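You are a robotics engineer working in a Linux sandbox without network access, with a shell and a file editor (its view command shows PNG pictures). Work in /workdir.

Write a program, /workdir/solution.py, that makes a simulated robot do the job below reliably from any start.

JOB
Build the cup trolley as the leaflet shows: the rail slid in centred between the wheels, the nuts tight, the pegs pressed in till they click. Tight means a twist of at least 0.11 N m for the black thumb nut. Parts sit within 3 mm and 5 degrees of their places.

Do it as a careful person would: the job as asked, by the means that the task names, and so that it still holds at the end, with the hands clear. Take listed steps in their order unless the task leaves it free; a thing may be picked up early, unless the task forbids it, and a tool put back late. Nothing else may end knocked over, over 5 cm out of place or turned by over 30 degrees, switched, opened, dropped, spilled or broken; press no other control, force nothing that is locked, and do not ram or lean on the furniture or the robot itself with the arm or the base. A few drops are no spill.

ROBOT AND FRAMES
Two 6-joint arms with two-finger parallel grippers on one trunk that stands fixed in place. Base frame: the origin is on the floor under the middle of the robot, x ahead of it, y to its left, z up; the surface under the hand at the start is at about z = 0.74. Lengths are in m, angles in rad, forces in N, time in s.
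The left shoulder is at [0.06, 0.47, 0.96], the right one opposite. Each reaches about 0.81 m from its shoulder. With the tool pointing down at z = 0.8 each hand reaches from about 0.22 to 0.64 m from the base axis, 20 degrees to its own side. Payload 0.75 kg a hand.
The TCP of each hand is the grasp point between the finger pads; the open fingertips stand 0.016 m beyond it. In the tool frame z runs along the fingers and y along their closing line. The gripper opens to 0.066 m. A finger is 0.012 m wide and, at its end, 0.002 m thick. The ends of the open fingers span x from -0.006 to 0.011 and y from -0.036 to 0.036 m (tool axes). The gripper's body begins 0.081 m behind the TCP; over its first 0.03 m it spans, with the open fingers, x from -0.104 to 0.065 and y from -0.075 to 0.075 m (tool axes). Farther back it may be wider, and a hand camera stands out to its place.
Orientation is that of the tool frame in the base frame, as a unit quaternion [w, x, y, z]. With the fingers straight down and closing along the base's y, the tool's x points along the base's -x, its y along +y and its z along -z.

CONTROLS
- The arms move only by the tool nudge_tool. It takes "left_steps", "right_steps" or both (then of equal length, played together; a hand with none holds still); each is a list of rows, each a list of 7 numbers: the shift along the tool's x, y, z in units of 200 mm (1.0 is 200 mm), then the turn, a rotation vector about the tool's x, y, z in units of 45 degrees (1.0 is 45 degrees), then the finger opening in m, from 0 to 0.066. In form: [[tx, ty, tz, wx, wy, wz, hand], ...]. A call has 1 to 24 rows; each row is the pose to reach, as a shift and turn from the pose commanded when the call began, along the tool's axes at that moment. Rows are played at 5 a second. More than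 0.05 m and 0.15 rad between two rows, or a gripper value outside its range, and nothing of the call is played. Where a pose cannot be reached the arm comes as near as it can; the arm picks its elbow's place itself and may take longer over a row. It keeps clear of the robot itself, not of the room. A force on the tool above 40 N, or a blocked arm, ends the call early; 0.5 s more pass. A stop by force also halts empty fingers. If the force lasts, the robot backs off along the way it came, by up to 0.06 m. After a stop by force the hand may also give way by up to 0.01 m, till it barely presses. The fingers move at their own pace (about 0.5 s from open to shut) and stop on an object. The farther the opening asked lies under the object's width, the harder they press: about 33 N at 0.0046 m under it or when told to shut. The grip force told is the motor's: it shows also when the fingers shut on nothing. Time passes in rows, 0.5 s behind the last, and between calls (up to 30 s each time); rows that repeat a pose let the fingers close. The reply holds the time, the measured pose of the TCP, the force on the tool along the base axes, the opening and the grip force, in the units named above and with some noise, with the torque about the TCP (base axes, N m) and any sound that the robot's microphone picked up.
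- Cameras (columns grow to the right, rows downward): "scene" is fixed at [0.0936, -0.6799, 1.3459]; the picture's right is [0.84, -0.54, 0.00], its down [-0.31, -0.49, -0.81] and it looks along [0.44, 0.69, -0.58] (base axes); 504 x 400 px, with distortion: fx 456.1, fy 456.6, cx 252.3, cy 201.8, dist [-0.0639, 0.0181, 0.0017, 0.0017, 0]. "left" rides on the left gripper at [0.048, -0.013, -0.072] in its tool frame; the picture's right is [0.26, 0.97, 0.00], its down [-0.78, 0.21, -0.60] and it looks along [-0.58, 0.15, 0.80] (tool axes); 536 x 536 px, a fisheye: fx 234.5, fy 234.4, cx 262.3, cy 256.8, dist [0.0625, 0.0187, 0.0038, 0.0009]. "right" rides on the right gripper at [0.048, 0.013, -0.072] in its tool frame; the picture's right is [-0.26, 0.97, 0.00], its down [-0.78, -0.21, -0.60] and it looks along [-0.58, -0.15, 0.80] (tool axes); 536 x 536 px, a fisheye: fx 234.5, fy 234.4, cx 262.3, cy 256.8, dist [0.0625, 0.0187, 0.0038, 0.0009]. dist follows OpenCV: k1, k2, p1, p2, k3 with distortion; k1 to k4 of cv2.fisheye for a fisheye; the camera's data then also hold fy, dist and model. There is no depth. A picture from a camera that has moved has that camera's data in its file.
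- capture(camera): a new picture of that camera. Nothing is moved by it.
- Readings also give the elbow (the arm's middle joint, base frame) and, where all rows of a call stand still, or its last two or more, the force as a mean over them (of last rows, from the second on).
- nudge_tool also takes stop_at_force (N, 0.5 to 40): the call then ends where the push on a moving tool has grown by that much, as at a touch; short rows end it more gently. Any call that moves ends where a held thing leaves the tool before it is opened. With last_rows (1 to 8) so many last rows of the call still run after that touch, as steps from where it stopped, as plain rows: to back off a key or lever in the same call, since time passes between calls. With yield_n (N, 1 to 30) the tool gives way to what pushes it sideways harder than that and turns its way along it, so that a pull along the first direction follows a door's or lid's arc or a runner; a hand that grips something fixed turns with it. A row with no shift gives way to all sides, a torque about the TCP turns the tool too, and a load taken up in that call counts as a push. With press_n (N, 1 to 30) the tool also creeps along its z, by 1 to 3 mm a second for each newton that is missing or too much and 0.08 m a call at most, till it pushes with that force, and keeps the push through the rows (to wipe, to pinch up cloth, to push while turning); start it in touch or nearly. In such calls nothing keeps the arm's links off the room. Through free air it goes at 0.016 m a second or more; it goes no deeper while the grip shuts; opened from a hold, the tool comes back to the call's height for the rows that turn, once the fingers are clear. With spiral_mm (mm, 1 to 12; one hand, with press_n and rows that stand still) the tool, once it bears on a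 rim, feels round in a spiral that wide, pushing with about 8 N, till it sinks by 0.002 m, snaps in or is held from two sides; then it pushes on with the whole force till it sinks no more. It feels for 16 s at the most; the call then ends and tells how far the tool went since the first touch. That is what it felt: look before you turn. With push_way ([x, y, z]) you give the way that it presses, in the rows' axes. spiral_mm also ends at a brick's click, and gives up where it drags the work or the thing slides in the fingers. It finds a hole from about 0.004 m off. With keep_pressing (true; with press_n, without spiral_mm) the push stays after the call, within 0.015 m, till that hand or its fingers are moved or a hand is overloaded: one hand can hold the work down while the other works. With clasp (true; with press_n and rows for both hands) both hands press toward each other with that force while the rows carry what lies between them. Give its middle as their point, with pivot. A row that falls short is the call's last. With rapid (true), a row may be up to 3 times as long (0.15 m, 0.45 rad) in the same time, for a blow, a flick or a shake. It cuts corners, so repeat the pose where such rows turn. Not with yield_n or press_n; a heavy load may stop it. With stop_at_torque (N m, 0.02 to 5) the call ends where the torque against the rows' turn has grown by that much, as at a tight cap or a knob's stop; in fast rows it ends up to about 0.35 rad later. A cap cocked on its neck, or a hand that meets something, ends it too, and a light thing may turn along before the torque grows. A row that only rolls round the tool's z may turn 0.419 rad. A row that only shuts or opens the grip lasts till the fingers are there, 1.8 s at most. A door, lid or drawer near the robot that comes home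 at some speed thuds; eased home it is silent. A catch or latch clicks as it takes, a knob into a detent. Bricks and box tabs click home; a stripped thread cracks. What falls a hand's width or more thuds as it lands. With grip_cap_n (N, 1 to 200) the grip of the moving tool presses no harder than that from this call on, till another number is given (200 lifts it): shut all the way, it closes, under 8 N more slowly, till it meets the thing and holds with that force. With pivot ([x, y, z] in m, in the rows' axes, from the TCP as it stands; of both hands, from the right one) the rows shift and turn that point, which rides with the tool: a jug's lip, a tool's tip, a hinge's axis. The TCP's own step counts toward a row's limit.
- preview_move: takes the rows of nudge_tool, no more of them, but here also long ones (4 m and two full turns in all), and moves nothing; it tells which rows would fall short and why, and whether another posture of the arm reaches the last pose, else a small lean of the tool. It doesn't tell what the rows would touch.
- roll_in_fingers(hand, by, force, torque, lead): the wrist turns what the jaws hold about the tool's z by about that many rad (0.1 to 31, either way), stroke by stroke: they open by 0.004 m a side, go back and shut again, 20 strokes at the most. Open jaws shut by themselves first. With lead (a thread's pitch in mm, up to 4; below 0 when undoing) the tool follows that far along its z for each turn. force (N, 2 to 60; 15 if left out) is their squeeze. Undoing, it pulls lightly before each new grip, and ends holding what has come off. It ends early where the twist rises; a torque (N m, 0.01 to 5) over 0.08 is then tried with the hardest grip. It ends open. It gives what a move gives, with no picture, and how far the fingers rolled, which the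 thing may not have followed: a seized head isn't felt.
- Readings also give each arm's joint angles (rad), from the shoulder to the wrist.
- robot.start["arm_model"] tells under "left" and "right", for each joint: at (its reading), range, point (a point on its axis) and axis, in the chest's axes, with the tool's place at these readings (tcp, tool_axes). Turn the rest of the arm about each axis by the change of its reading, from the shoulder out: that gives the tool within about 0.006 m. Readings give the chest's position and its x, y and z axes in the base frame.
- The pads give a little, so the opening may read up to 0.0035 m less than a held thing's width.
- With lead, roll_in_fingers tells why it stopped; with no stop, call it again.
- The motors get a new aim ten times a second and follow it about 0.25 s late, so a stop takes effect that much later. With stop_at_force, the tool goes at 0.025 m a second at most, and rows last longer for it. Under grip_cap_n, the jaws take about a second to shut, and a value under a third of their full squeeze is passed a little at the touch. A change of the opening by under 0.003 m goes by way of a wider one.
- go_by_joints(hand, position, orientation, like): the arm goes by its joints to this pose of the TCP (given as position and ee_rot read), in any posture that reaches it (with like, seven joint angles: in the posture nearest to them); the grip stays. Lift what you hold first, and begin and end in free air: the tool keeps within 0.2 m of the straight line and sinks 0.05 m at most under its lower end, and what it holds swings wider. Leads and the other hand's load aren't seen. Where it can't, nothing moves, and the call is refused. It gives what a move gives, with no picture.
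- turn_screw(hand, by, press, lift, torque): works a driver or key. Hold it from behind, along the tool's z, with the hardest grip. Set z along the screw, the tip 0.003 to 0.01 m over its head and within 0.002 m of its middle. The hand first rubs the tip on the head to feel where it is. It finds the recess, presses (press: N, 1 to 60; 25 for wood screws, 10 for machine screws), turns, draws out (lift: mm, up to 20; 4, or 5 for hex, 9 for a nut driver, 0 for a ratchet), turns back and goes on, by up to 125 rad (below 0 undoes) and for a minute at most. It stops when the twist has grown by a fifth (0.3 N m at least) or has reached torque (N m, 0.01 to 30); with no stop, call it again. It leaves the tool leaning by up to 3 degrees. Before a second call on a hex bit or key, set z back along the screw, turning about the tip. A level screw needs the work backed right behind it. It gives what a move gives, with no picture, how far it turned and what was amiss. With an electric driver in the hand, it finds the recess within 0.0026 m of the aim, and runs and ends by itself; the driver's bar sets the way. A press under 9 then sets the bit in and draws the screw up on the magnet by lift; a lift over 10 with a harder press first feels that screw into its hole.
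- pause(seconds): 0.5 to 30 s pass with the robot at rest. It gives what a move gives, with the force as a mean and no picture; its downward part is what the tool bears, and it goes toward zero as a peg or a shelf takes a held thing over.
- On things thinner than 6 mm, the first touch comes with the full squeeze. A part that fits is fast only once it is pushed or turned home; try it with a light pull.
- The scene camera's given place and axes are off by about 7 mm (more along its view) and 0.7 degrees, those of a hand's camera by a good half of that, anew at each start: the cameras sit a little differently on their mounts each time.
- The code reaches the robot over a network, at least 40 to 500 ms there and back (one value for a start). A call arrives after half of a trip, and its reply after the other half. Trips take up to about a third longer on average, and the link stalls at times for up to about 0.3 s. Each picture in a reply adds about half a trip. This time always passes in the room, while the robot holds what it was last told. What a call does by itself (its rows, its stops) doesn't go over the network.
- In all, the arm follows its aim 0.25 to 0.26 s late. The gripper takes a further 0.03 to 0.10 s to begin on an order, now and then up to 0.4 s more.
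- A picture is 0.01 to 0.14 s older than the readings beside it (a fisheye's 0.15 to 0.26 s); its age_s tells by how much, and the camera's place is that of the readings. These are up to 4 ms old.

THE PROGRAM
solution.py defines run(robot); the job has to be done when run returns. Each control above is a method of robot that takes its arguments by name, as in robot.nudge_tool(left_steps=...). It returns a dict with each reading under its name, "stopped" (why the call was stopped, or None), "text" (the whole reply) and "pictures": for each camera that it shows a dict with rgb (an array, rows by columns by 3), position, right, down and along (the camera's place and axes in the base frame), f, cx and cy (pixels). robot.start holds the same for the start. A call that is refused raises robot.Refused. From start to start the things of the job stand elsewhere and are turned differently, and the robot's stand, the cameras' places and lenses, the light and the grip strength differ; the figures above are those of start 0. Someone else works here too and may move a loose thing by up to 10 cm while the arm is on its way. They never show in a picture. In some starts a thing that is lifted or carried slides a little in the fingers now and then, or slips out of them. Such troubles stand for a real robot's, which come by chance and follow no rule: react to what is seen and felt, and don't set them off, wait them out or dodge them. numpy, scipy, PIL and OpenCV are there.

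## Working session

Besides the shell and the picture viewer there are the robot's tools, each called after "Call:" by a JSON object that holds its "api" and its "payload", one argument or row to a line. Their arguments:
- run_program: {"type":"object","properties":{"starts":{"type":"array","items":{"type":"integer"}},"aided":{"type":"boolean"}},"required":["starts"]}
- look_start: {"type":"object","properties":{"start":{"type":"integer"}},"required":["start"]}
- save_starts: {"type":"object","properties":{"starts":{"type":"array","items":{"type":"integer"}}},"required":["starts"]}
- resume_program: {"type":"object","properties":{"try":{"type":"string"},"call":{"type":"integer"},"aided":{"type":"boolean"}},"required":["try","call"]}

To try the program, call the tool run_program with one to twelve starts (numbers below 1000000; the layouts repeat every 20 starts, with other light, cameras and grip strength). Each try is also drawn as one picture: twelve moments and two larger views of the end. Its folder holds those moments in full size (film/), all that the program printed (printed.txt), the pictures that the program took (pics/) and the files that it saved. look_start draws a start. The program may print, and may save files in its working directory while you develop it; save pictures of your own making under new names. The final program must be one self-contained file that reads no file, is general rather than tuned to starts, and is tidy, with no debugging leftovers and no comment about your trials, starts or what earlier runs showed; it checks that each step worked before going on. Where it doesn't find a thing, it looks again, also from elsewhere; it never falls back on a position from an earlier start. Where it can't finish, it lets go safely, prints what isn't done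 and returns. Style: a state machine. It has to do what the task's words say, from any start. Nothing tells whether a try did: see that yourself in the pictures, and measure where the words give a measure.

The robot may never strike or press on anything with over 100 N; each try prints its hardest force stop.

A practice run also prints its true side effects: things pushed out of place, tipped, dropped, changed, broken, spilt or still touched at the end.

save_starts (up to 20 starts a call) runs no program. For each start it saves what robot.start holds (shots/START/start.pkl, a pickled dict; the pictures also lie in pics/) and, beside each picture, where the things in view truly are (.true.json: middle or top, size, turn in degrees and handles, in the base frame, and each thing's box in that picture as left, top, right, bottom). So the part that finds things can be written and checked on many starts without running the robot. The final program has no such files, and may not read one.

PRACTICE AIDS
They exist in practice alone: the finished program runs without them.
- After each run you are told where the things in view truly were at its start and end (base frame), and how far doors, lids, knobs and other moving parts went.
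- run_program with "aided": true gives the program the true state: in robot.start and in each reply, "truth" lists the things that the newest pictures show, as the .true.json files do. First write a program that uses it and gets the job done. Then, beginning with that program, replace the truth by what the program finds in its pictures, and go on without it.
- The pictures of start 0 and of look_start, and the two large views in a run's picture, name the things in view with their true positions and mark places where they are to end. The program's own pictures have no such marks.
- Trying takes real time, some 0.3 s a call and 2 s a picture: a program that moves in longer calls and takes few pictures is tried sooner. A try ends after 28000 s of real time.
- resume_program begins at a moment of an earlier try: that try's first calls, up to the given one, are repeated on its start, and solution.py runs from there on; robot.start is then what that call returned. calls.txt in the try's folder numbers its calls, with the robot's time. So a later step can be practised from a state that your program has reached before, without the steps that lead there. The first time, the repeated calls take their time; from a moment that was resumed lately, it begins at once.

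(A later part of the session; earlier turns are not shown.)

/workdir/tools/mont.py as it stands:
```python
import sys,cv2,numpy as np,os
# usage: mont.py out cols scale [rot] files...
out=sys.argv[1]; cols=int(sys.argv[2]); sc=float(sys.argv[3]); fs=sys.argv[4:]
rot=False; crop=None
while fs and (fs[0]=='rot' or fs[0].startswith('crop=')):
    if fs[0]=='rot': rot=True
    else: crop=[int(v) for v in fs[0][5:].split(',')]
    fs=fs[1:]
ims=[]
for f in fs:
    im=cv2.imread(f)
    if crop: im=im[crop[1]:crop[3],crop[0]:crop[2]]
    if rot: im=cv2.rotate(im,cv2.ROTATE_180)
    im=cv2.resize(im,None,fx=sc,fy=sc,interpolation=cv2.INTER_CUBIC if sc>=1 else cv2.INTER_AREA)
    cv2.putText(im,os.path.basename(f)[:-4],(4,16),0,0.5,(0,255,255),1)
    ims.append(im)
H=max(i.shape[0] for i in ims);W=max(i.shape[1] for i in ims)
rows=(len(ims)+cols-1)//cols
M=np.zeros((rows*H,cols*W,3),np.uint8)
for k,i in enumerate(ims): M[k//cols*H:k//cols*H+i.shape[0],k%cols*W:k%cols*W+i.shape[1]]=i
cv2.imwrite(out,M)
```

Call:
{"api": "run_program", "payload": {
  "starts": [159,165,188,185,199,191,195,180,181,182,184,187]
}}

```text
start 159: the program ran to its end; ended at 1422 s after 678 calls; force stops 0; side effects: none; picture: runs/042_start159/film.png
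truly, at the start (base frame, m): black axle plate middle [0.514, -0.02, 0.768], turned -131.0 degrees; aluminium spacer middle [0.383, -0.004, 0.744], turned 16.0 degrees; white rail wheel middle [0.45, -0.165, 0.748], turned -74.0 degrees; aluminium spacer middle [0.237, 0.028, 0.744], turned 14.0 degrees; white rail wheel middle [0.407, -0.228, 0.748], turned 104.0 degrees; aluminium spacer middle [0.348, -0.097, 0.744], turned -56.0 degrees; white rail wheel middle [0.544, -0.265, 0.748], turned -61.0 degrees; aluminium spacer middle [0.578, -0.161, 0.744], turned 90.0 degrees; white rail wheel middle [0.52, -0.178, 0.748], turned -83.0 degrees; slotted aluminium rail middle [0.303, -0.223, 0.75], turned 89.0 degrees; blue trolley deck middle [0.504, 0.198, 0.752], turned 93.0 degrees; cork cup pad middle [0.269, -0.057, 0.748], turned 149.0 degrees; black thumb nut middle [0.287, 0.124, 0.747], turned -72.0 degrees; black thumb nut middle [0.353, 0.106, 0.747], turned -52.0 degrees; black thumb nut middle [0.286, 0.08, 0.747], turned -123.0 degrees; black thumb nut middle [0.338, -0.033, 0.747], turned -68.0 degrees
truly, at the end (base frame, m): black axle plate middle [0.348, 0.062, 0.768], turned -103.0 degrees; aluminium spacer middle [0.311, 0.013, 0.756], turned 19.0 degrees; white rail wheel middle [0.361, 0.002, 0.769], turned -148.0 degrees; white rail wheel middle [0.31, 0.013, 0.769], turned 122.0 degrees; aluminium spacer middle [0.361, 0.002, 0.756], turned 122.0 degrees; slotted aluminium rail middle [0.348, 0.062, 0.768], turned 77.0 degrees; blue trolley deck middle [0.348, 0.061, 0.79], turned 77.0 degrees; cork cup pad middle [0.348, 0.062, 0.799], turned -160.0 degrees; black thumb nut middle [0.311, 0.013, 0.797], turned -50.0 degrees; black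 thumb nut middle [0.335, 0.122, 0.797], turned 58.0 degrees; black thumb nut middle [0.386, 0.111, 0.797], turned -71.0 degrees; black thumb nut middle [0.361, 0.002, 0.797], turned 19.0 degrees; yellow cup peg middle [0.36, 0.022, 0.81], turned -157.0 degrees; yellow cup peg middle [0.376, 0.092, 0.81], turned -134.0 degrees; yellow cup peg middle [0.308, 0.071, 0.81], turned -21.0 degrees; chrome chamber top middle [0.307, 0.465, 0.747], turned -90.0 degrees
the trolley is built

start 165: the program ran to its end; ended at 1410 s after 721 calls; force stops 0; side effects: none; picture: runs/042_start165/film.png
truly, at the start (base frame, m): black axle plate middle [0.501, -0.038, 0.768], turned -48.0 degrees; aluminium spacer middle [0.343, -0.065, 0.744], turned 129.0 degrees; white rail wheel middle [0.493, -0.17, 0.748], turned -98.0 degrees; aluminium spacer middle [0.398, -0.217, 0.744], turned 9.0 degrees; white rail wheel middle [0.412, -0.272, 0.748], turned -146.0 degrees; aluminium spacer middle [0.371, 0.046, 0.744], turned 126.0 degrees; white rail wheel middle [0.566, -0.31, 0.748], turned -53.0 degrees; aluminium spacer middle [0.268, -0.076, 0.744], turned 115.0 degrees; white rail wheel middle [0.552, -0.22, 0.748], turned -83.0 degrees; slotted aluminium rail middle [0.313, -0.252, 0.75], turned -80.0 degrees; blue trolley deck middle [0.533, 0.235, 0.752], turned -106.0 degrees; cork cup pad middle [0.275, 0.215, 0.748], turned -168.0 degrees; black thumb nut middle [0.407, 0.294, 0.747], turned -125.0 degrees; black thumb nut middle [0.409, 0.225, 0.747], turned -89.0 degrees; black thumb nut middle [0.298, 0.025, 0.747], turned -89.0 degrees; black thumb nut middle [0.435, 0.11, 0.747], turned -122.0 degrees
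truly, at the end (base frame, m): black axle plate middle [0.369, 0.022, 0.768], turned -113.0 degrees; aluminium spacer middle [0.324, -0.019, 0.756], turned 127.0 degrees; aluminium spacer middle [0.371, -0.039, 0.756], turned 22.0 degrees; white rail wheel middle [0.323, -0.019, 0.769], turned -122.0 degrees; white rail wheel middle [0.371, -0.039, 0.769], turned -158.0 degrees; slotted aluminium rail middle [0.369, 0.022, 0.768], turned -113.0 degrees; blue trolley deck middle [0.369, 0.023, 0.79], turned -113.0 degrees; cork cup pad middle [0.37, 0.022, 0.799], turned -165.0 degrees; black thumb nut middle [0.323, -0.019, 0.797], turned -54.0 degrees; black thumb nut middle [0.371, -0.039, 0.797], turned -45.0 degrees; black thumb nut middle [0.367, 0.084, 0.797], turned 23.0 degrees; black thumb nut middle [0.415, 0.064, 0.797], turned -30.0 degrees; yellow cup peg middle [0.364, 0.063, 0.81], turned -103.0 degrees; yellow cup peg middle [0.337, -0.002, 0.81], turned -133.0 degrees; new red seal middle [0.362, 0.385, 0.747], turned -90.0 degrees; new clear chamber middle [0.452, 0.38, 0.764], turned -90.0 degrees
clear: the spacer isn't where it was
wheels: the wheel slipped out of the fingers
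the trolley is built

start 188: the program ran to its end; ended at 1579 s after 786 calls; force stops 1, the hardest at 40 N; side effects: none; picture: runs/042_start188/film.png
truly, at the start (base frame, m): black axle plate middle [0.478, -0.096, 0.768], turned -90.0 degrees; aluminium spacer middle [0.557, -0.099, 0.744], turned -82.0 degrees; white rail wheel middle [0.569, -0.178, 0.748], turned -113.0 degrees; aluminium spacer middle [0.443, 0.012, 0.744], turned 57.0 degrees; white rail wheel middle [0.468, -0.319, 0.748], turned -87.0 degrees; aluminium spacer middle [0.294, -0.165, 0.744], turned 108.0 degrees; white rail wheel middle [0.529, -0.361, 0.748], turned -100.0 degrees; aluminium spacer middle [0.574, -0.281, 0.744], turned 84.0 degrees; white rail wheel middle [0.671, -0.166, 0.748], turned -88.0 degrees; slotted aluminium rail middle [0.335, -0.298, 0.75], turned -122.0 degrees; blue trolley deck middle [0.563, 0.125, 0.752], turned 5.0 degrees; cork cup pad middle [0.33, -0.094, 0.748], turned 40.0 degrees; black thumb nut middle [0.334, 0.219, 0.747], turned -120.0 degrees; black thumb nut middle [0.394, 0.155, 0.747], turned -105.0 degrees; black thumb nut middle [0.552, -0.011, 0.747], turned -92.0 degrees; black thumb nut middle [0.348, -0.024, 0.747], turned -110.0 degrees
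truly, at the end (base frame, m): black axle plate middle [0.322, -0.079, 0.768], turned -65.0 degrees; white rail wheel middle [0.322, -0.141, 0.769], turned -74.0 degrees; aluminium spacer middle [0.322, -0.141, 0.756], turned 46.0 degrees; white rail wheel middle [0.275, -0.04, 0.769], turned -56.0 degrees; white rail wheel middle [0.369, -0.119, 0.769], turned -74.0 degrees; slotted aluminium rail middle [0.322, -0.08, 0.768], turned -65.0 degrees; blue trolley deck middle [0.322, -0.079, 0.79], turned -65.0 degrees; cork cup pad middle [0.322, -0.079, 0.799], turned 36.0 degrees; black thumb nut middle [0.321, -0.018, 0.797], turned -55.0 degrees; black thumb nut middle [0.322, -0.141, 0.797], turned -56.0 degrees; black thumb nut middle [0.369, -0.119, 0.797], turned 38.0 degrees; black thumb nut middle [0.275, -0.04, 0.797], turned -16.0 degrees; yellow cup peg middle [0.288, -0.056, 0.81], turned -52.0 degrees; yellow cup peg middle [0.319, -0.12, 0.81], turned -68.0 degrees; yellow cup peg middle [0.359, -0.062, 0.81], turned -114.0 degrees; cracked chamber middle [0.352, 0.505, 0.764], turned -90.0 degrees
spacers: the spacer isn't where it was
deck: the deck isn't properly in the fingers
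the trolley is built

start 185: the program ran to its end; ended at 1167 s after 643 calls; force stops 0; side effects: none; picture: runs/042_start185/film.png
truly, at the start (base frame, m): black axle plate middle [0.501, -0.038, 0.768], turned -48.0 degrees; aluminium spacer middle [0.343, -0.065, 0.744], turned 129.0 degrees; white rail wheel middle [0.493, -0.17, 0.748], turned -98.0 degrees; aluminium spacer middle [0.398, -0.217, 0.744], turned 9.0 degrees; white rail wheel middle [0.412, -0.272, 0.748], turned -146.0 degrees; aluminium spacer middle [0.371, 0.046, 0.744], turned 126.0 degrees; white rail wheel middle [0.566, -0.31, 0.748], turned -53.0 degrees; aluminium spacer middle [0.268, -0.076, 0.744], turned 115.0 degrees; white rail wheel middle [0.552, -0.22, 0.748], turned -83.0 degrees; slotted aluminium rail middle [0.313, -0.252, 0.75], turned -80.0 degrees; blue trolley deck middle [0.533, 0.235, 0.752], turned -106.0 degrees; cork cup pad middle [0.275, 0.215, 0.748], turned -168.0 degrees; black thumb nut middle [0.407, 0.294, 0.747], turned -125.0 degrees; black thumb nut middle [0.409, 0.225, 0.747], turned -89.0 degrees; black thumb nut middle [0.298, 0.025, 0.747], turned -89.0 degrees; black thumb nut middle [0.435, 0.11, 0.747], turned -122.0 degrees
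truly, at the end (base frame, m): black axle plate middle [0.364, 0.021, 0.768], turned -111.0 degrees; aluminium spacer middle [0.32, -0.022, 0.756], turned 129.0 degrees; aluminium spacer middle [0.369, -0.04, 0.756], turned 0.0 degrees; white rail wheel middle [0.32, -0.022, 0.769], turned -128.0 degrees; white rail wheel middle [0.369, -0.04, 0.769], turned -120.0 degrees; slotted aluminium rail middle [0.364, 0.022, 0.768], turned -111.0 degrees; blue trolley deck middle [0.364, 0.021, 0.79], turned -111.0 degrees; cork cup pad middle [0.365, 0.021, 0.799], turned -166.0 degrees; black thumb nut middle [0.32, -0.022, 0.797], turned -72.0 degrees; black thumb nut middle [0.36, 0.083, 0.797], turned -9.0 degrees; black thumb nut middle [0.408, 0.065, 0.797], turned 25.0 degrees; black thumb nut middle [0.368, -0.04, 0.797], turned -54.0 degrees; yellow cup peg middle [0.402, 0.006, 0.81], turned -40.0 degrees; yellow cup peg middle [0.358, 0.061, 0.81], turned -109.0 degrees; yellow cup peg middle [0.332, -0.005, 0.81], turned -130.0 degrees; chrome chamber top middle [0.307, 0.465, 0.747], turned -90.0 degrees
the trolley is built

start 199: the program ran to its end; ended at 1402 s after 724 calls; force stops 0; side effects: none; picture: runs/042_start199/film.png
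truly, at the start (base frame, m): black axle plate middle [0.514, -0.02, 0.768], turned -131.0 degrees; aluminium spacer middle [0.383, -0.004, 0.744], turned 16.0 degrees; white rail wheel middle [0.45, -0.165, 0.748], turned -74.0 degrees; aluminium spacer middle [0.237, 0.028, 0.744], turned 14.0 degrees; white rail wheel middle [0.407, -0.228, 0.748], turned 104.0 degrees; aluminium spacer middle [0.348, -0.097, 0.744], turned -56.0 degrees; white rail wheel middle [0.544, -0.265, 0.748], turned -61.0 degrees; aluminium spacer middle [0.578, -0.161, 0.744], turned 90.0 degrees; white rail wheel middle [0.52, -0.178, 0.748], turned -83.0 degrees; slotted aluminium rail middle [0.303, -0.223, 0.75], turned 89.0 degrees; blue trolley deck middle [0.504, 0.198, 0.752], turned 93.0 degrees; cork cup pad middle [0.269, -0.057, 0.748], turned 149.0 degrees; black thumb nut middle [0.287, 0.124, 0.747], turned -72.0 degrees; black thumb nut middle [0.353, 0.106, 0.747], turned -52.0 degrees; black thumb nut middle [0.286, 0.08, 0.747], turned -123.0 degrees; black thumb nut middle [0.338, -0.033, 0.747], turned -68.0 degrees
truly, at the end (base frame, m): black axle plate middle [0.322, 0.037, 0.768], turned 127.0 degrees; aluminium spacer middle [0.268, 0.067, 0.756], turned 5.0 degrees; white rail wheel middle [0.268, 0.066, 0.769], turned 136.0 degrees; aluminium spacer middle [0.335, -0.023, 0.756], turned -66.0 degrees; white rail wheel middle [0.335, -0.023, 0.769], turned -62.0 degrees; slotted aluminium rail middle [0.322, 0.037, 0.768], turned 127.0 degrees; blue trolley deck middle [0.323, 0.037, 0.79], turned 127.0 degrees; cork cup pad middle [0.322, 0.037, 0.799], turned -148.0 degrees; black thumb nut middle [0.376, 0.008, 0.797], turned 30.0 degrees; black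 thumb nut middle [0.309, 0.097, 0.797], turned 103.0 degrees; black thumb nut middle [0.268, 0.067, 0.797], turned -33.0 degrees; black thumb nut middle [0.335, -0.023, 0.797], turned 10.0 degrees; yellow cup peg middle [0.36, 0.021, 0.81], turned -108.0 degrees; yellow cup peg middle [0.318, 0.078, 0.811], turned -84.0 degrees; yellow cup peg middle [0.29, 0.013, 0.81], turned -142.0 degrees; chrome chamber top middle [0.307, 0.465, 0.747], turned -90.0 degrees
wheels: the wheel isn't where it was
the trolley is built

start 191: the program ran to its end; ended at 1393 s after 621 calls; force stops 0; side effects: none; picture: runs/042_start191/film.png
truly, at the start (base frame, m): black axle plate middle [0.429, 0.026, 0.768], turned -173.0 degrees; aluminium spacer middle [0.317, 0.101, 0.744], turned -87.0 degrees; white rail wheel middle [0.5, -0.123, 0.748], turned -78.0 degrees; aluminium spacer middle [0.372, -0.208, 0.744], turned -110.0 degrees; white rail wheel middle [0.436, -0.209, 0.748], turned -79.0 degrees; aluminium spacer middle [0.547, -0.041, 0.744], turned -177.0 degrees; white rail wheel middle [0.506, -0.299, 0.748], turned -128.0 degrees; aluminium spacer middle [0.566, -0.086, 0.744], turned 41.0 degrees; white rail wheel middle [0.559, -0.22, 0.748], turned -108.0 degrees; slotted aluminium rail middle [0.306, -0.216, 0.75], turned -94.0 degrees; blue trolley deck middle [0.539, 0.26, 0.752], turned -93.0 degrees; cork cup pad middle [0.402, -0.122, 0.748], turned -86.0 degrees; black thumb nut middle [0.443, 0.334, 0.747], turned -134.0 degrees; black thumb nut middle [0.529, 0.127, 0.747], turned -124.0 degrees; black thumb nut middle [0.359, 0.115, 0.747], turned 55.0 degrees; black thumb nut middle [0.428, 0.148, 0.747], turned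 -31.0 degrees
truly, at the end (base frame, m): black axle plate middle [0.31, 0.033, 0.768], turned -97.0 degrees; white rail wheel middle [0.29, 0.092, 0.769], turned -63.0 degrees; aluminium spacer middle [0.329, -0.025, 0.756], turned -161.0 degrees; white rail wheel middle [0.277, -0.019, 0.769], turned -63.0 degrees; aluminium spacer middle [0.278, -0.019, 0.756], turned 64.0 degrees; white rail wheel middle [0.329, -0.025, 0.769], turned -143.0 degrees; slotted aluminium rail middle [0.31, 0.033, 0.768], turned -96.0 degrees; blue trolley deck middle [0.31, 0.033, 0.79], turned -97.0 degrees; cork cup pad middle [0.31, 0.034, 0.799], turned -63.0 degrees; black thumb nut middle [0.342, 0.086, 0.797], turned -75.0 degrees; black thumb nut middle [0.329, -0.025, 0.797], turned -37.0 degrees; black thumb nut middle [0.29, 0.092, 0.797], turned -175.0 degrees; black thumb nut middle [0.278, -0.019, 0.797], turned 34.0 degrees; yellow cup peg middle [0.293, 0.071, 0.81], turned -81.0 degrees; yellow cup peg middle [0.285, 0.0, 0.81], turned -113.0 degrees; yellow cup peg middle [0.35, 0.028, 0.81], turned -3.0 degrees
the trolley is built

start 195: the program ran to its end; ended at 1530 s after 676 calls; force stops 0; side effects: none; picture: runs/042_start195/film.png
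truly, at the start (base frame, m): black axle plate middle [0.589, -0.073, 0.768], turned 99.0 degrees; aluminium spacer middle [0.303, -0.005, 0.744], turned -170.0 degrees; white rail wheel middle [0.493, -0.125, 0.748], turned 49.0 degrees; aluminium spacer middle [0.555, -0.363, 0.744], turned -45.0 degrees; white rail wheel middle [0.454, -0.337, 0.748], turned -109.0 degrees; aluminium spacer middle [0.548, -0.434, 0.744], turned 34.0 degrees; white rail wheel middle [0.543, -0.3, 0.748], turned -102.0 degrees; aluminium spacer middle [0.31, -0.092, 0.744], turned -129.0 degrees; white rail wheel middle [0.581, -0.227, 0.748], turned -64.0 degrees; slotted aluminium rail middle [0.355, -0.245, 0.75], turned -118.0 degrees; blue trolley deck middle [0.574, 0.201, 0.752], turned -172.0 degrees; cork cup pad middle [0.371, -0.057, 0.748], turned -175.0 degrees; black thumb nut middle [0.523, 0.078, 0.747], turned -121.0 degrees; black thumb nut middle [0.386, 0.081, 0.747], turned -91.0 degrees; black thumb nut middle [0.444, 0.139, 0.747], turned -126.0 degrees; black thumb nut middle [0.5, 0.007, 0.747], turned -128.0 degrees
truly, at the end (base frame, m): black axle plate middle [0.361, -0.028, 0.768], turned 122.0 degrees; aluminium spacer middle [0.368, -0.089, 0.756], turned -18.0 degrees; white rail wheel middle [0.309, 0.005, 0.769], turned -67.0 degrees; aluminium spacer middle [0.309, 0.005, 0.756], turned 80.0 degrees; white rail wheel middle [0.368, -0.09, 0.769], turned -44.0 degrees; slotted aluminium rail middle [0.36, -0.028, 0.768], turned -58.0 degrees; blue trolley deck middle [0.361, -0.029, 0.79], turned 122.0 degrees; cork cup pad middle [0.361, -0.028, 0.799], turned -162.0 degrees; black thumb nut middle [0.412, -0.062, 0.797], turned 12.0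 degrees; black thumb nut middle [0.353, 0.033, 0.797], turned 62.0 degrees; black thumb nut middle [0.309, 0.005, 0.797], turned -55.0 degrees; black thumb nut middle [0.369, -0.089, 0.797], turned -30.0 degrees; yellow cup peg middle [0.326, -0.05, 0.81], turned -162.0 degrees; yellow cup peg middle [0.397, -0.047, 0.811], turned -108.0 degrees; yellow cup peg middle [0.359, 0.012, 0.81], turned -86.0 degrees; cracked chamber middle [0.352, 0.505, 0.764], turned -90.0 degrees
set_plate: the plate isn't where it was put
the trolley is built

start 180: the program ran to its end; ended at 1157 s after 629 calls; force stops 0; side effects: none; picture: runs/042_start180/film.png
truly, at the start (base frame, m): black axle plate middle [0.455, 0.02, 0.768], turned -63.0 degrees; aluminium spacer middle [0.573, -0.302, 0.744], turned 63.0 degrees; white rail wheel middle [0.477, -0.13, 0.748], turned -95.0 degrees; aluminium spacer middle [0.345, -0.047, 0.744], turned -141.0 degrees; white rail wheel middle [0.624, -0.092, 0.748], turned -89.0 degrees; aluminium spacer middle [0.31, -0.085, 0.744], turned -102.0 degrees; white rail wheel middle [0.591, -0.217, 0.748], turned -59.0 degrees; aluminium spacer middle [0.536, -0.095, 0.744], turned -109.0 degrees; white rail wheel middle [0.504, -0.19, 0.748], turned -113.0 degrees; slotted aluminium rail middle [0.328, -0.228, 0.75], turned -78.0 degrees; blue trolley deck middle [0.58, 0.231, 0.752], turned -102.0 degrees; cork cup pad middle [0.581, 0.055, 0.748], turned 52.0 degrees; black thumb nut middle [0.435, 0.347, 0.747], turned -118.0 degrees; black thumb nut middle [0.442, 0.263, 0.747], turned 164.0 degrees; black thumb nut middle [0.475, 0.184, 0.747], turned -32.0 degrees; black thumb nut middle [0.354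, 0.077, 0.747], turned -83.0 degrees
truly, at the end (base frame, m): black axle plate middle [0.323, 0.047, 0.768], turned -89.0 degrees; aluminium spacer middle [0.351, -0.008, 0.756], turned 166.0 degrees; white rail wheel middle [0.299, -0.009, 0.769], turned -1.0 degrees; aluminium spacer middle [0.299, -0.009, 0.756], turned -131.0 degrees; white rail wheel middle [0.351, -0.008, 0.769], turned 136.0 degrees; slotted aluminium rail middle [0.324, 0.047, 0.768], turned -89.0 degrees; blue trolley deck middle [0.323, 0.047, 0.79], turned -89.0 degrees; cork cup pad middle [0.323, 0.046, 0.799], turned 30.0 degrees; black thumb nut middle [0.299, -0.01, 0.797], turned -47.0 degrees; black thumb nut middle [0.35, -0.008, 0.797], turned -132.0 degrees; black thumb nut middle [0.297, 0.102, 0.797], turned 51.0 degrees; black thumb nut middle [0.348, 0.104, 0.797], turned 23.0 degrees; yellow cup peg middle [0.364, 0.047, 0.81], turned 1.0 degrees; yellow cup peg middle [0.302, 0.082, 0.81], turned -91.0 degrees; yellow cup peg middle [0.304, 0.01, 0.811], turned -98.0 degrees; chrome chamber top middle [0.357, 0.515, 0.747], turned -90.0 degrees
the trolley is built

start 181: the program ran to its end; ended at 1241 s after 664 calls; force stops 0; side effects: none; picture: runs/042_start181/film.png
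truly, at the start (base frame, m): black axle plate middle [0.55, -0.051, 0.768], turned 23.0 degrees; aluminium spacer middle [0.593, -0.157, 0.744], turned 112.0 degrees; white rail wheel middle [0.515, -0.209, 0.748], turned -87.0 degrees; aluminium spacer middle [0.377, -0.039, 0.744], turned 55.0 degrees; white rail wheel middle [0.544, -0.261, 0.748], turned -90.0 degrees; aluminium spacer middle [0.482, -0.376, 0.744], turned 120.0 degrees; white rail wheel middle [0.596, -0.331, 0.748], turned 67.0 degrees; aluminium spacer middle [0.502, -0.155, 0.744], turned -37.0 degrees; white rail wheel middle [0.601, -0.215, 0.748], turned -77.0 degrees; slotted aluminium rail middle [0.378, -0.294, 0.75], turned -122.0 degrees; blue trolley deck middle [0.56, 0.205, 0.752], turned -101.0 degrees; cork cup pad middle [0.398, 0.036, 0.748], turned -115.0 degrees; black thumb nut middle [0.442, 0.206, 0.747], turned -103.0 degrees; black thumb nut middle [0.548, 0.058, 0.747], turned -70.0 degrees; black thumb nut middle [0.326, 0.059, 0.747], turned -54.0 degrees; black thumb nut middle [0.493, 0.088, 0.747], turned -76.0 degrees
truly, at the end (base frame, m): black axle plate middle [0.336, 0.03, 0.768], turned 85.0 degrees; white rail wheel middle [0.357, -0.028, 0.769], turned -122.0 degrees; white rail wheel middle [0.305, -0.023, 0.769], turned -25.0 degrees; aluminium spacer middle [0.357, -0.028, 0.756], turned 118.0 degrees; aluminium spacer middle [0.305, -0.023, 0.756], turned -25.0 degrees; slotted aluminium rail middle [0.336, 0.03, 0.768], turned -95.0 degrees; blue trolley deck middle [0.336, 0.03, 0.79], turned -95.0 degrees; cork cup pad middle [0.336, 0.031, 0.799], turned -107.0 degrees; black thumb nut middle [0.315, 0.088, 0.797], turned -14.0 degrees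; black thumb nut middle [0.357, -0.028, 0.797], turned 15.0 degrees; black thumb nut middle [0.366, 0.084, 0.797], turned 54.0 degrees; black thumb nut middle [0.305, -0.023, 0.797], turned 4.0 degrees; yellow cup peg middle [0.319, 0.067, 0.81], turned -113.0 degrees; yellow cup peg middle [0.312, -0.004, 0.81], turned -117.0 degrees; yellow cup peg middle [0.377, 0.027, 0.81], turned -10.0 degrees; cracked chamber middle [0.352, 0.505, 0.764], turned -90.0 degrees
the trolley is built

start 182: the program ran to its end; ended at 1200 s after 648 calls; force stops 0; side effects: none; picture: runs/042_start182/film.png
truly, at the start (base frame, m): black axle plate middle [0.512, -0.041, 0.768], turned -88.0 degrees; aluminium spacer middle [0.412, -0.061, 0.744], turned -152.0 degrees; white rail wheel middle [0.608, -0.068, 0.748], turned -85.0 degrees; aluminium spacer middle [0.519, -0.298, 0.744], turned 60.0 degrees; white rail wheel middle [0.623, -0.129, 0.748], turned -70.0 degrees; aluminium spacer middle [0.386, -0.1, 0.744], turned -79.0 degrees; white rail wheel middle [0.535, -0.229, 0.748], turned -57.0 degrees; aluminium spacer middle [0.662, -0.301, 0.744], turned 94.0 degrees; white rail wheel middle [0.61, -0.224, 0.748], turned -67.0 degrees; slotted aluminium rail middle [0.365, -0.273, 0.75], turned -60.0 degrees; blue trolley deck middle [0.564, 0.224, 0.752], turned 64.0 degrees; cork cup pad middle [0.364, 0.303, 0.748], turned -83.0 degrees; black thumb nut middle [0.432, 0.249, 0.747], turned -103.0 degrees; black thumb nut middle [0.375, 0.095, 0.747], turned -66.0 degrees; black thumb nut middle [0.449, 0.163, 0.747], turned -71.0 degrees; black thumb nut middle [0.452, 0.07, 0.747], turned -70.0 degrees
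truly, at the end (base frame, m): black axle plate middle [0.314, 0.026, 0.768], turned -101.0 degrees; white rail wheel middle [0.329, -0.034, 0.769], turned 178.0 degrees; aluminium spacer middle [0.278, -0.024, 0.756], turned 96.0 degrees; white rail wheel middle [0.278, -0.023, 0.769], turned -56.0 degrees; aluminium spacer middle [0.329, -0.034, 0.756], turned 123.0 degrees; slotted aluminium rail middle [0.314, 0.026, 0.768], turned -101.0 degrees; blue trolley deck middle [0.315, 0.026, 0.79], turned 79.0 degrees; cork cup pad middle [0.315, 0.025, 0.799], turned -109.0 degrees; black thumb nut middle [0.329, -0.034, 0.797], turned -51.0 degrees; black thumb nut middle [0.351, 0.076, 0.797], turned 34.0 degrees; black thumb nut middle [0.3, 0.086, 0.797], turned 4.0 degrees; black thumb nut middle [0.278, -0.024, 0.797], turned 14.0 degrees; yellow cup peg middle [0.328, -0.013, 0.81], turned -142.0 degrees; yellow cup peg middle [0.342, 0.056, 0.81], turned -136.0 degrees; yellow cup peg middle [0.275, 0.034, 0.811], turned -20.0 degrees; chrome chamber top middle [0.357, 0.465, 0.747], turned -90.0 degrees
the trolley is built

start 184: the program ran to its end; ended at 1286 s after 694 calls; force stops 0; side effects: none; picture: runs/042_start184/film.png
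truly, at the start (base frame, m): black axle plate middle [0.531, -0.06, 0.768], turned -173.0 degrees; aluminium spacer middle [0.47, -0.406, 0.744], turned -45.0 degrees; white rail wheel middle [0.488, -0.21, 0.748], turned -118.0 degrees; aluminium spacer middle [0.431, -0.209, 0.744], turned 119.0 degrees; white rail wheel middle [0.566, -0.161, 0.748], turned -89.0 degrees; aluminium spacer middle [0.634, -0.404, 0.744], turned 176.0 degrees; white rail wheel middle [0.556, -0.322, 0.748], turned -66.0 degrees; aluminium spacer middle [0.622, -0.242, 0.744], turned 137.0 degrees; white rail wheel middle [0.623, -0.172, 0.748], turned -112.0 degrees; slotted aluminium rail middle [0.332, -0.289, 0.75], turned -119.0 degrees; blue trolley deck middle [0.557, 0.162, 0.752], turned 83.0 degrees; cork cup pad middle [0.303, -0.024, 0.748], turned -113.0 degrees; black thumb nut middle [0.402, 0.178, 0.747], turned -71.0 degrees; black thumb nut middle [0.391, 0.076, 0.747], turned -73.0 degrees; black thumb nut middle [0.44, 0.105, 0.747], turned -101.0 degrees; black thumb nut middle [0.474, 0.04, 0.747], turned -168.0 degrees
truly, at the end (base frame, m): black axle plate middle [0.337, -0.044, 0.768], turned -104.0 degrees; white rail wheel middle [0.298, -0.092, 0.769], turned -41.0 degrees; aluminium spacer middle [0.349, -0.104, 0.756], turned -60.0 degrees; aluminium spacer middle [0.299, -0.092, 0.756], turned 163.0 degrees; white rail wheel middle [0.349, -0.104, 0.769], turned 120.0 degrees; slotted aluminium rail middle [0.337, -0.044, 0.768], turned -104.0 degrees; blue trolley deck middle [0.337, -0.044, 0.79], turned 76.0 degrees; cork cup pad middle [0.337, -0.044, 0.799], turned -108.0 degrees; black thumb nut middle [0.325, 0.017, 0.797], turned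 11.0 degrees; black thumb nut middle [0.349, -0.104, 0.797], turned 88.0 degrees; black thumb nut middle [0.376, 0.004, 0.797], turned -13.0 degrees; black thumb nut middle [0.299, -0.092, 0.797], turned -72.0 degrees; yellow cup peg middle [0.348, -0.084, 0.81], turned -123.0 degrees; yellow cup peg middle [0.366, -0.015, 0.81], turned -132.0 degrees; yellow cup peg middle [0.297, -0.034, 0.81], turned -13.0 degrees; cracked chamber middle [0.352, 0.505, 0.764], turned -90.0 degrees
the trolley is built

start 187: the program ran to its end; ended at 1712 s after 882 calls; force stops 0; side effects: none; picture: runs/042_start187/film.png
truly, at the start (base frame, m): black axle plate middle [0.478, 0.052, 0.768], turned 171.0 degrees; aluminium spacer middle [0.359, 0.08, 0.744], turned 58.0 degrees; white rail wheel middle [0.491, -0.073, 0.748], turned -54.0 degrees; aluminium spacer middle [0.598, -0.069, 0.744], turned -24.0 degrees; white rail wheel middle [0.537, -0.178, 0.748], turned -90.0 degrees; aluminium spacer middle [0.357, 0.0, 0.744], turned -33.0 degrees; white rail wheel middle [0.584, -0.277, 0.748], turned 75.0 degrees; aluminium spacer middle [0.345, -0.054, 0.744], turned -158.0 degrees; white rail wheel middle [0.609, -0.201, 0.748], turned -142.0 degrees; slotted aluminium rail middle [0.397, -0.195, 0.75], turned 100.0 degrees; blue trolley deck middle [0.568, 0.234, 0.752], turned 98.0 degrees; cork cup pad middle [0.316, 0.29, 0.748], turned 163.0 degrees; black thumb nut middle [0.437, 0.341, 0.747], turned -123.0 degrees; black thumb nut middle [0.382, 0.281, 0.747], turned -51.0 degrees; black thumb nut middle [0.438, 0.191, 0.747], turned -122.0 degrees; black thumb nut middle [0.419, 0.142, 0.747], turned -110.0 degrees
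truly, at the end (base frame, m): black axle plate middle [0.329, 0.033, 0.768], turned 92.0 degrees; aluminium spacer middle [0.357, -0.022, 0.756], turned -6.0 degrees; white rail wheel middle [0.305, -0.024, 0.769], turned -61.0 degrees; aluminium spacer middle [0.305, -0.024, 0.756], turned -53.0 degrees; white rail wheel middle [0.357, -0.022, 0.769], turned 155.0 degrees; slotted aluminium rail middle [0.329, 0.033, 0.768], turned 92.0 degrees; blue trolley deck middle [0.329, 0.033, 0.79], turned 92.0 degrees; cork cup pad middle [0.329, 0.032, 0.799], turned 136.0 degrees; black thumb nut middle [0.353, 0.09, 0.797], turned -66.0 degrees; black thumb nut middle [0.356, -0.022, 0.797], turned 16.0 degrees; black thumb nut middle [0.305, -0.024, 0.797], turned -46.0 degrees; black thumb nut middle [0.301, 0.088, 0.797], turned -43.0 degrees; yellow cup peg middle [0.288, 0.031, 0.81], turned 1.0 degrees; yellow cup peg middle [0.348, 0.069, 0.81], turned -116.0 degrees; yellow cup peg middle [0.35, -0.002, 0.81], turned 151.0 degrees; cracked chamber middle [0.352, 0.605, 0.764], turned -90.0 degrees
tighten: the plate isn't where it was
tighten: the plate isn't where it was
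tighten: the plate isn't where it was
tighten: the plate isn't where it was
tighten: the plate isn't where it was
pad: the pad isn't where it was
the trolley is built
```

```bash
cd /workdir; cmp solution.py good/cand_041.py && cp solution.py good/solution_042.py
ls runs/042_start187 runs/042_start187/film; head -c 600 runs/042_start187/calls.txt; grep -n -i "stop" runs/042_start188/calls.txt | head
```

```text
runs/042_start187:
calls.txt
film
film.png
pics
printed.txt
solution.py

runs/042_start187/film:
00_0s.png
01_39s.png
02_125s.png
03_180s.png
04_282s.png
05_390s.png
06_600s.png
07_829s.png
08_1031s.png
09_1205s.png
10_1482s.png
11_1712s.png
1 2.9 s nudge_tool
2 3.7 s go_by_joints
3 7.2 s nudge_tool
4 7.3 s capture
5 10.7 s nudge_tool
6 10.8 s capture
7 12.9 s nudge_tool
8 12.9 s capture
9 15.2 s nudge_tool
10 15.2 s capture
11 18.0 s nudge_tool
12 18.1 s capture
13 24.5 s nudge_tool
14 25.2 s go_by_joints
15 28.2 s nudge_tool
16 28.3 s capture
17 31.1 s nudge_tool
18 31.1 s capture
19 33.4 s nudge_tool
20 33.4 s capture
21 35.4 s nudge_tool
22 35.5 s capture
23 38.9 s nudge_tool
24 39.0 s capture
25 72.5 s nudge_tool
26 72.6 s capture
27 75.0 s nudge_tool
28 76.4 s nudge_tool
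29 77.7 s nudge_tool
30 79.1 s nudge_tool
31 80.2 s nu
```

View /workdir/runs/042_start187/film.png

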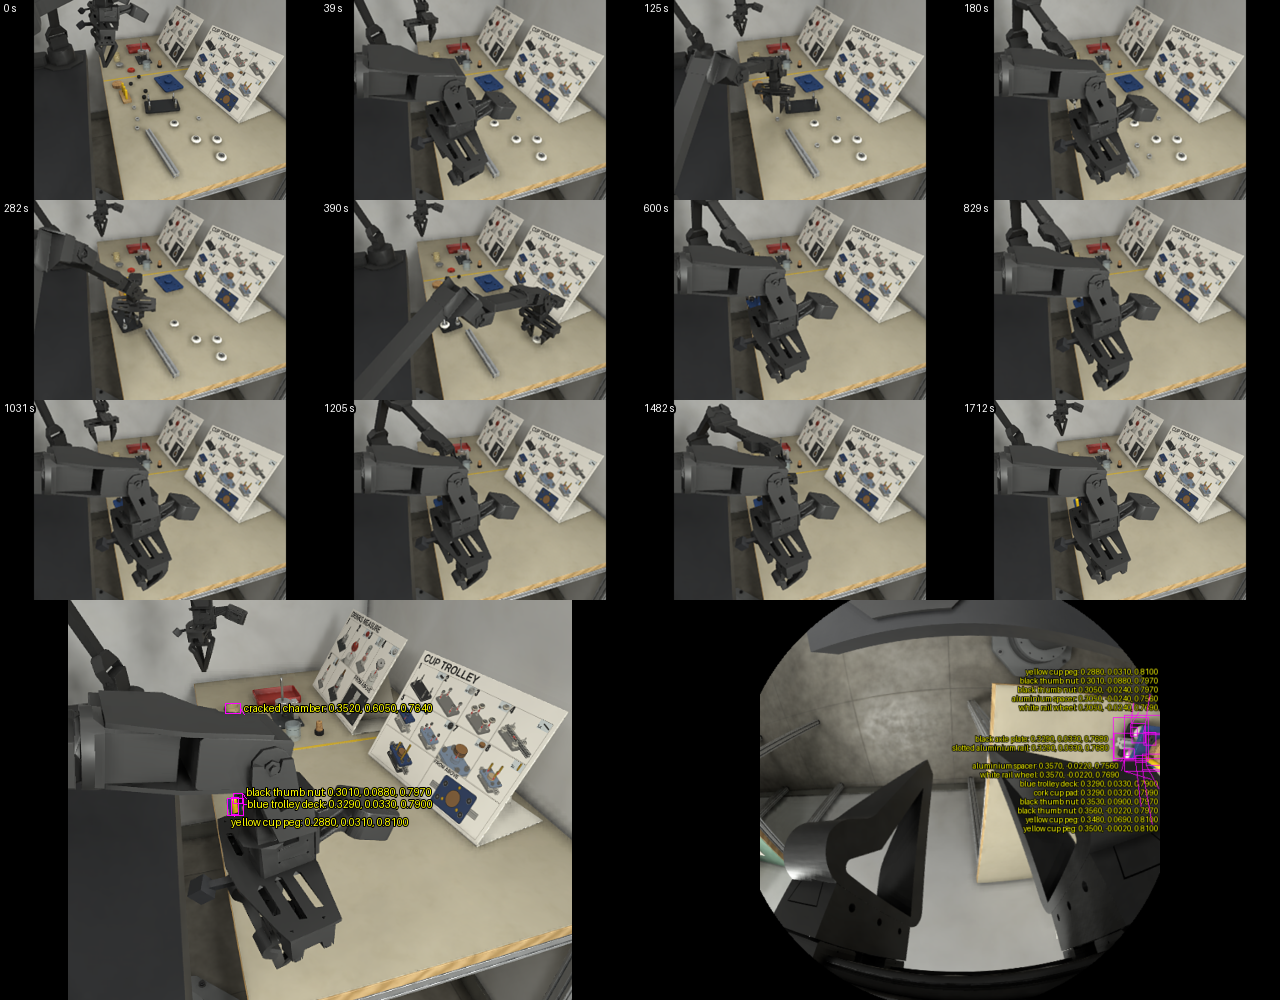

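View /workdir/runs/042_start188/film.png

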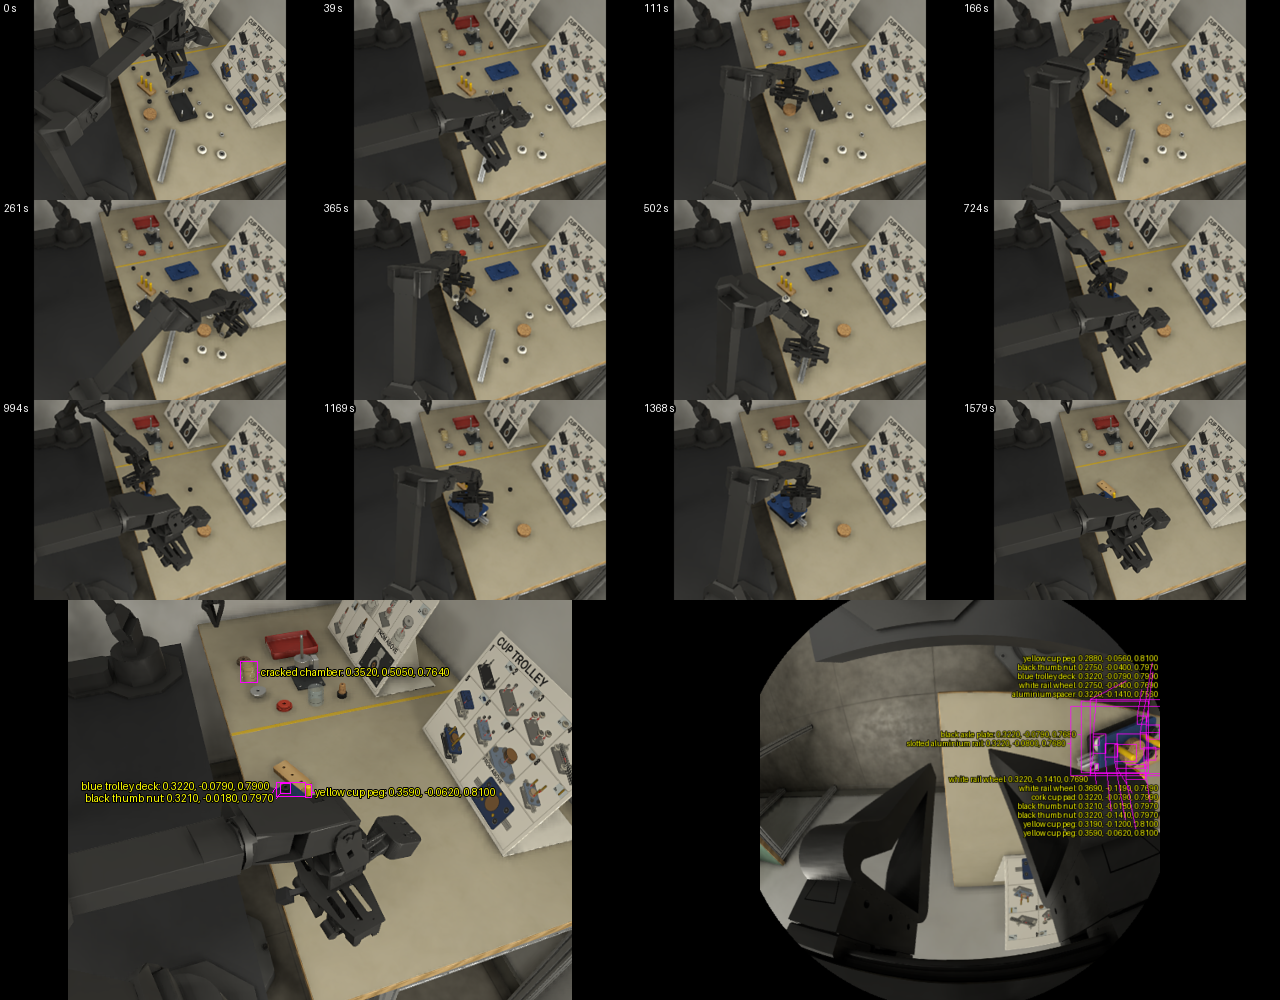

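```bash
cd /workdir; export PYTHONPATH=$PYTHONPATH:/workdir/tools OMP_NUM_THREADS=1 OPENBLAS_NUM_THREADS=1; F=""; for s in 159 165 188 185 199 191 195 180 181 182 184 187; do F="$F runs/042_start$s/pics/$(ls runs/042_start$s/pics | grep 'right.png' | sort -n | tail -1)"; done; echo $F; python3 tools/mont.py v/end042.png 4 0.8 $F; cat tools/ps.py; python3 tools/ps.py 042_start187 | awk 'NR>90' | head -170
```

```text
runs/042_start159/pics/734_right.png runs/042_start165/pics/774_right.png runs/042_start188/pics/840_right.png runs/042_start185/pics/695_right.png runs/042_start199/pics/777_right.png runs/042_start191/pics/677_right.png runs/042_start195/pics/729_right.png runs/042_start180/pics/682_right.png runs/042_start181/pics/717_right.png runs/042_start182/pics/700_right.png runs/042_start184/pics/747_right.png runs/042_start187/pics/942_right.png
"""list a try's pictures with read tool poses"""
from pv import *
run=sys.argv[1]; N=names(run); a,b=(int(v) for v in sys.argv[2:4]) if len(sys.argv)>2 else (0,9999)
for n in N:
    if a<=int(n[:3])<=b:
        j=json.load(open(f'/workdir/runs/{run}/pics/{n}.json')); h=n.split('_')[1]
        T=frame(j['position'],np.array([j['right'],j['down'],j['along']]).T)@inv(nominal_mount(h))
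        print(n,(T[:3,3]*1e3).round(),'tilt',round(np.arccos(min(1,-T[2,2]))/DEG),'head',round(wrapped(yaw_of(T)+np.pi)/DEG))
436_right [ 523. -291.  971.] tilt 8 head 20
438_right [501. -97. 974.] tilt 20 head 3
440_right [362. -69. 960.] tilt 8 head 52
444_left [361.  63. 960.] tilt 7 head -59
446_left [501.  92. 971.] tilt 18 head -10
448_left [525. 285. 969.] tilt 7 head -27
450_left [378. 329. 973.] tilt 3 head -10
452_left [289. 329. 972.] tilt 3 head -83
457_left [269.  88. 835.] tilt 3 head 96
464_right [ 290. -335.  969.] tilt 6 head 77
466_right [ 378. -336.  969.] tilt 6 head 4
468_right [ 524. -291.  968.] tilt 8 head 20
470_right [501. -96. 975.] tilt 20 head 4
472_right [364. -68. 960.] tilt 8 head 52
475_left [361.  65. 961.] tilt 7 head -59
477_left [502.  94. 974.] tilt 18 head -10
479_left [526. 286. 970.] tilt 7 head -27
482_left [377. 329. 972.] tilt 3 head -10
484_left [287. 328. 970.] tilt 3 head -83
489_left [267.  89. 834.] tilt 3 head 96
495_right [ 288. -336.  969.] tilt 6 head 77
498_right [ 378. -334.  969.] tilt 6 head 4
500_right [ 524. -288.  970.] tilt 8 head 20
502_right [500. -94. 973.] tilt 20 head 4
504_right [363. -69. 960.] tilt 8 head 52
507_left [358.  64. 961.] tilt 7 head -58
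509_left [500.  92. 970.] tilt 18 head -10
511_left [523. 288. 969.] tilt 7 head -27
513_left [376. 330. 970.] tilt 3 head -10
515_left [285. 329. 970.] tilt 3 head -83
521_left [286.  85. 835.] tilt 3 head 98
527_right [ 290. -337.  971.] tilt 6 head 76
529_right [ 380. -334.  968.] tilt 6 head 4
531_right [ 524. -289.  970.] tilt 8 head 20
533_right [501. -95. 978.] tilt 20 head 3
535_right [364. -67. 958.] tilt 8 head 52
538_left [361.  64. 961.] tilt 7 head -58
540_left [502.  92. 971.] tilt 18 head -11
542_left [526. 285. 970.] tilt 7 head -27
544_left [377. 329. 970.] tilt 3 head -10
547_left [286. 330. 972.] tilt 3 head -83
552_left [291.  85. 836.] tilt 3 head 99
560_left [298.  77. 808.] tilt 3 head 98
565_left [297.  77. 808.] tilt 3 head 99
573_left [439. 337. 799.] tilt 3 head -22
581_left [349.  86. 831.] tilt 3 head 87
588_left [352.  85. 817.] tilt 3 head 105
596_left [352.  85. 815.] tilt 3 head 104
601_left [352.  85. 816.] tilt 3 head 104
610_left [354.  85. 814.] tilt 3 head 105
618_left [352.  86. 812.] tilt 3 head 105
626_left [351.  87. 811.] tilt 2 head 105
639_left [352.  88. 811.] tilt 2 head 105
646_left [352.  89. 810.] tilt 3 head 105
655_left [439. 188. 801.] tilt 3 head -46
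663_left [310. -26. 830.] tilt 3 head 78
669_left [311. -27. 809.] tilt 3 head 95
678_left [311. -31. 816.] tilt 3 head 95
687_left [311. -31. 814.] tilt 3 head 95
695_left [309. -30. 813.] tilt 3 head 95
701_left [310. -31. 813.] tilt 3 head 95
715_left [308. -31. 813.] tilt 3 head 94
738_left [307. -30. 810.] tilt 3 head 95
745_left [305. -30. 810.] tilt 3 head 94
753_left [386. 278. 800.] tilt 2 head -30
759_left [354. -25. 824.] tilt 3 head 83
766_left [356. -27. 807.] tilt 3 head 99
774_left [355. -26. 812.] tilt 3 head 99
782_left [356. -26. 811.] tilt 3 head 99
789_left [357. -27. 812.] tilt 3 head 99
794_left [356. -26. 810.] tilt 3 head 99
800_left [356. -29. 812.] tilt 3 head 99
814_left [357. -29. 811.] tilt 3 head 99
820_left [356. -30. 810.] tilt 3 head 99
832_right [329. -60. 809.] tilt 8 head 94
835_left [318. 282. 797.] tilt 2 head -41
840_right [ 290. -336.  970.] tilt 6 head 76
842_right [ 377. -335.  971.] tilt 6 head 4
844_right [ 523. -289.  971.] tilt 8 head 20
846_right [501. -94. 976.] tilt 20 head 4
848_right [364. -67. 962.] tilt 8 head 52
851_left [361.  64. 961.] tilt 7 head -58
853_left [501.  95. 970.] tilt 18 head -10
855_left [521. 289. 972.] tilt 7 head -27
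857_left [376. 331. 969.] tilt 3 head -10
859_left [285. 330. 969.] tilt 3 head -83
863_right [327. -58. 811.] tilt 8 head 94
866_left [386. 294. 799.] tilt 2 head -38
872_left [327.  29. 833.] tilt 3 head -64
874_left [329.  25. 827.] tilt 3 head -63
879_left [330.  25. 849.] tilt 3 head -64
881_left [332. 206. 819.] tilt 2 head -91
885_left [334. 202. 782.] tilt 2 head -91
889_left [290.  25. 840.] tilt 3 head -3
893_left [290.  27. 822.] tilt 3 head -3
900_left [336. 169. 821.] tilt 2 head -93
904_left [336. 171. 783.] tilt 2 head -94
907_left [346.  65. 839.] tilt 3 head -124
911_left [346.  62. 829.] tilt 3 head -124
915_left [345.  61. 823.] tilt 3 head -124
923_left [342. 147. 825.] tilt 3 head 41
927_left [340. 145. 781.] tilt 2 head 41
931_left [350. -10. 838.] tilt 3 head -79
934_left [350.  -9. 820.] tilt 3 head -79
942_right [330. -61. 814.] tilt 8 head 93
```

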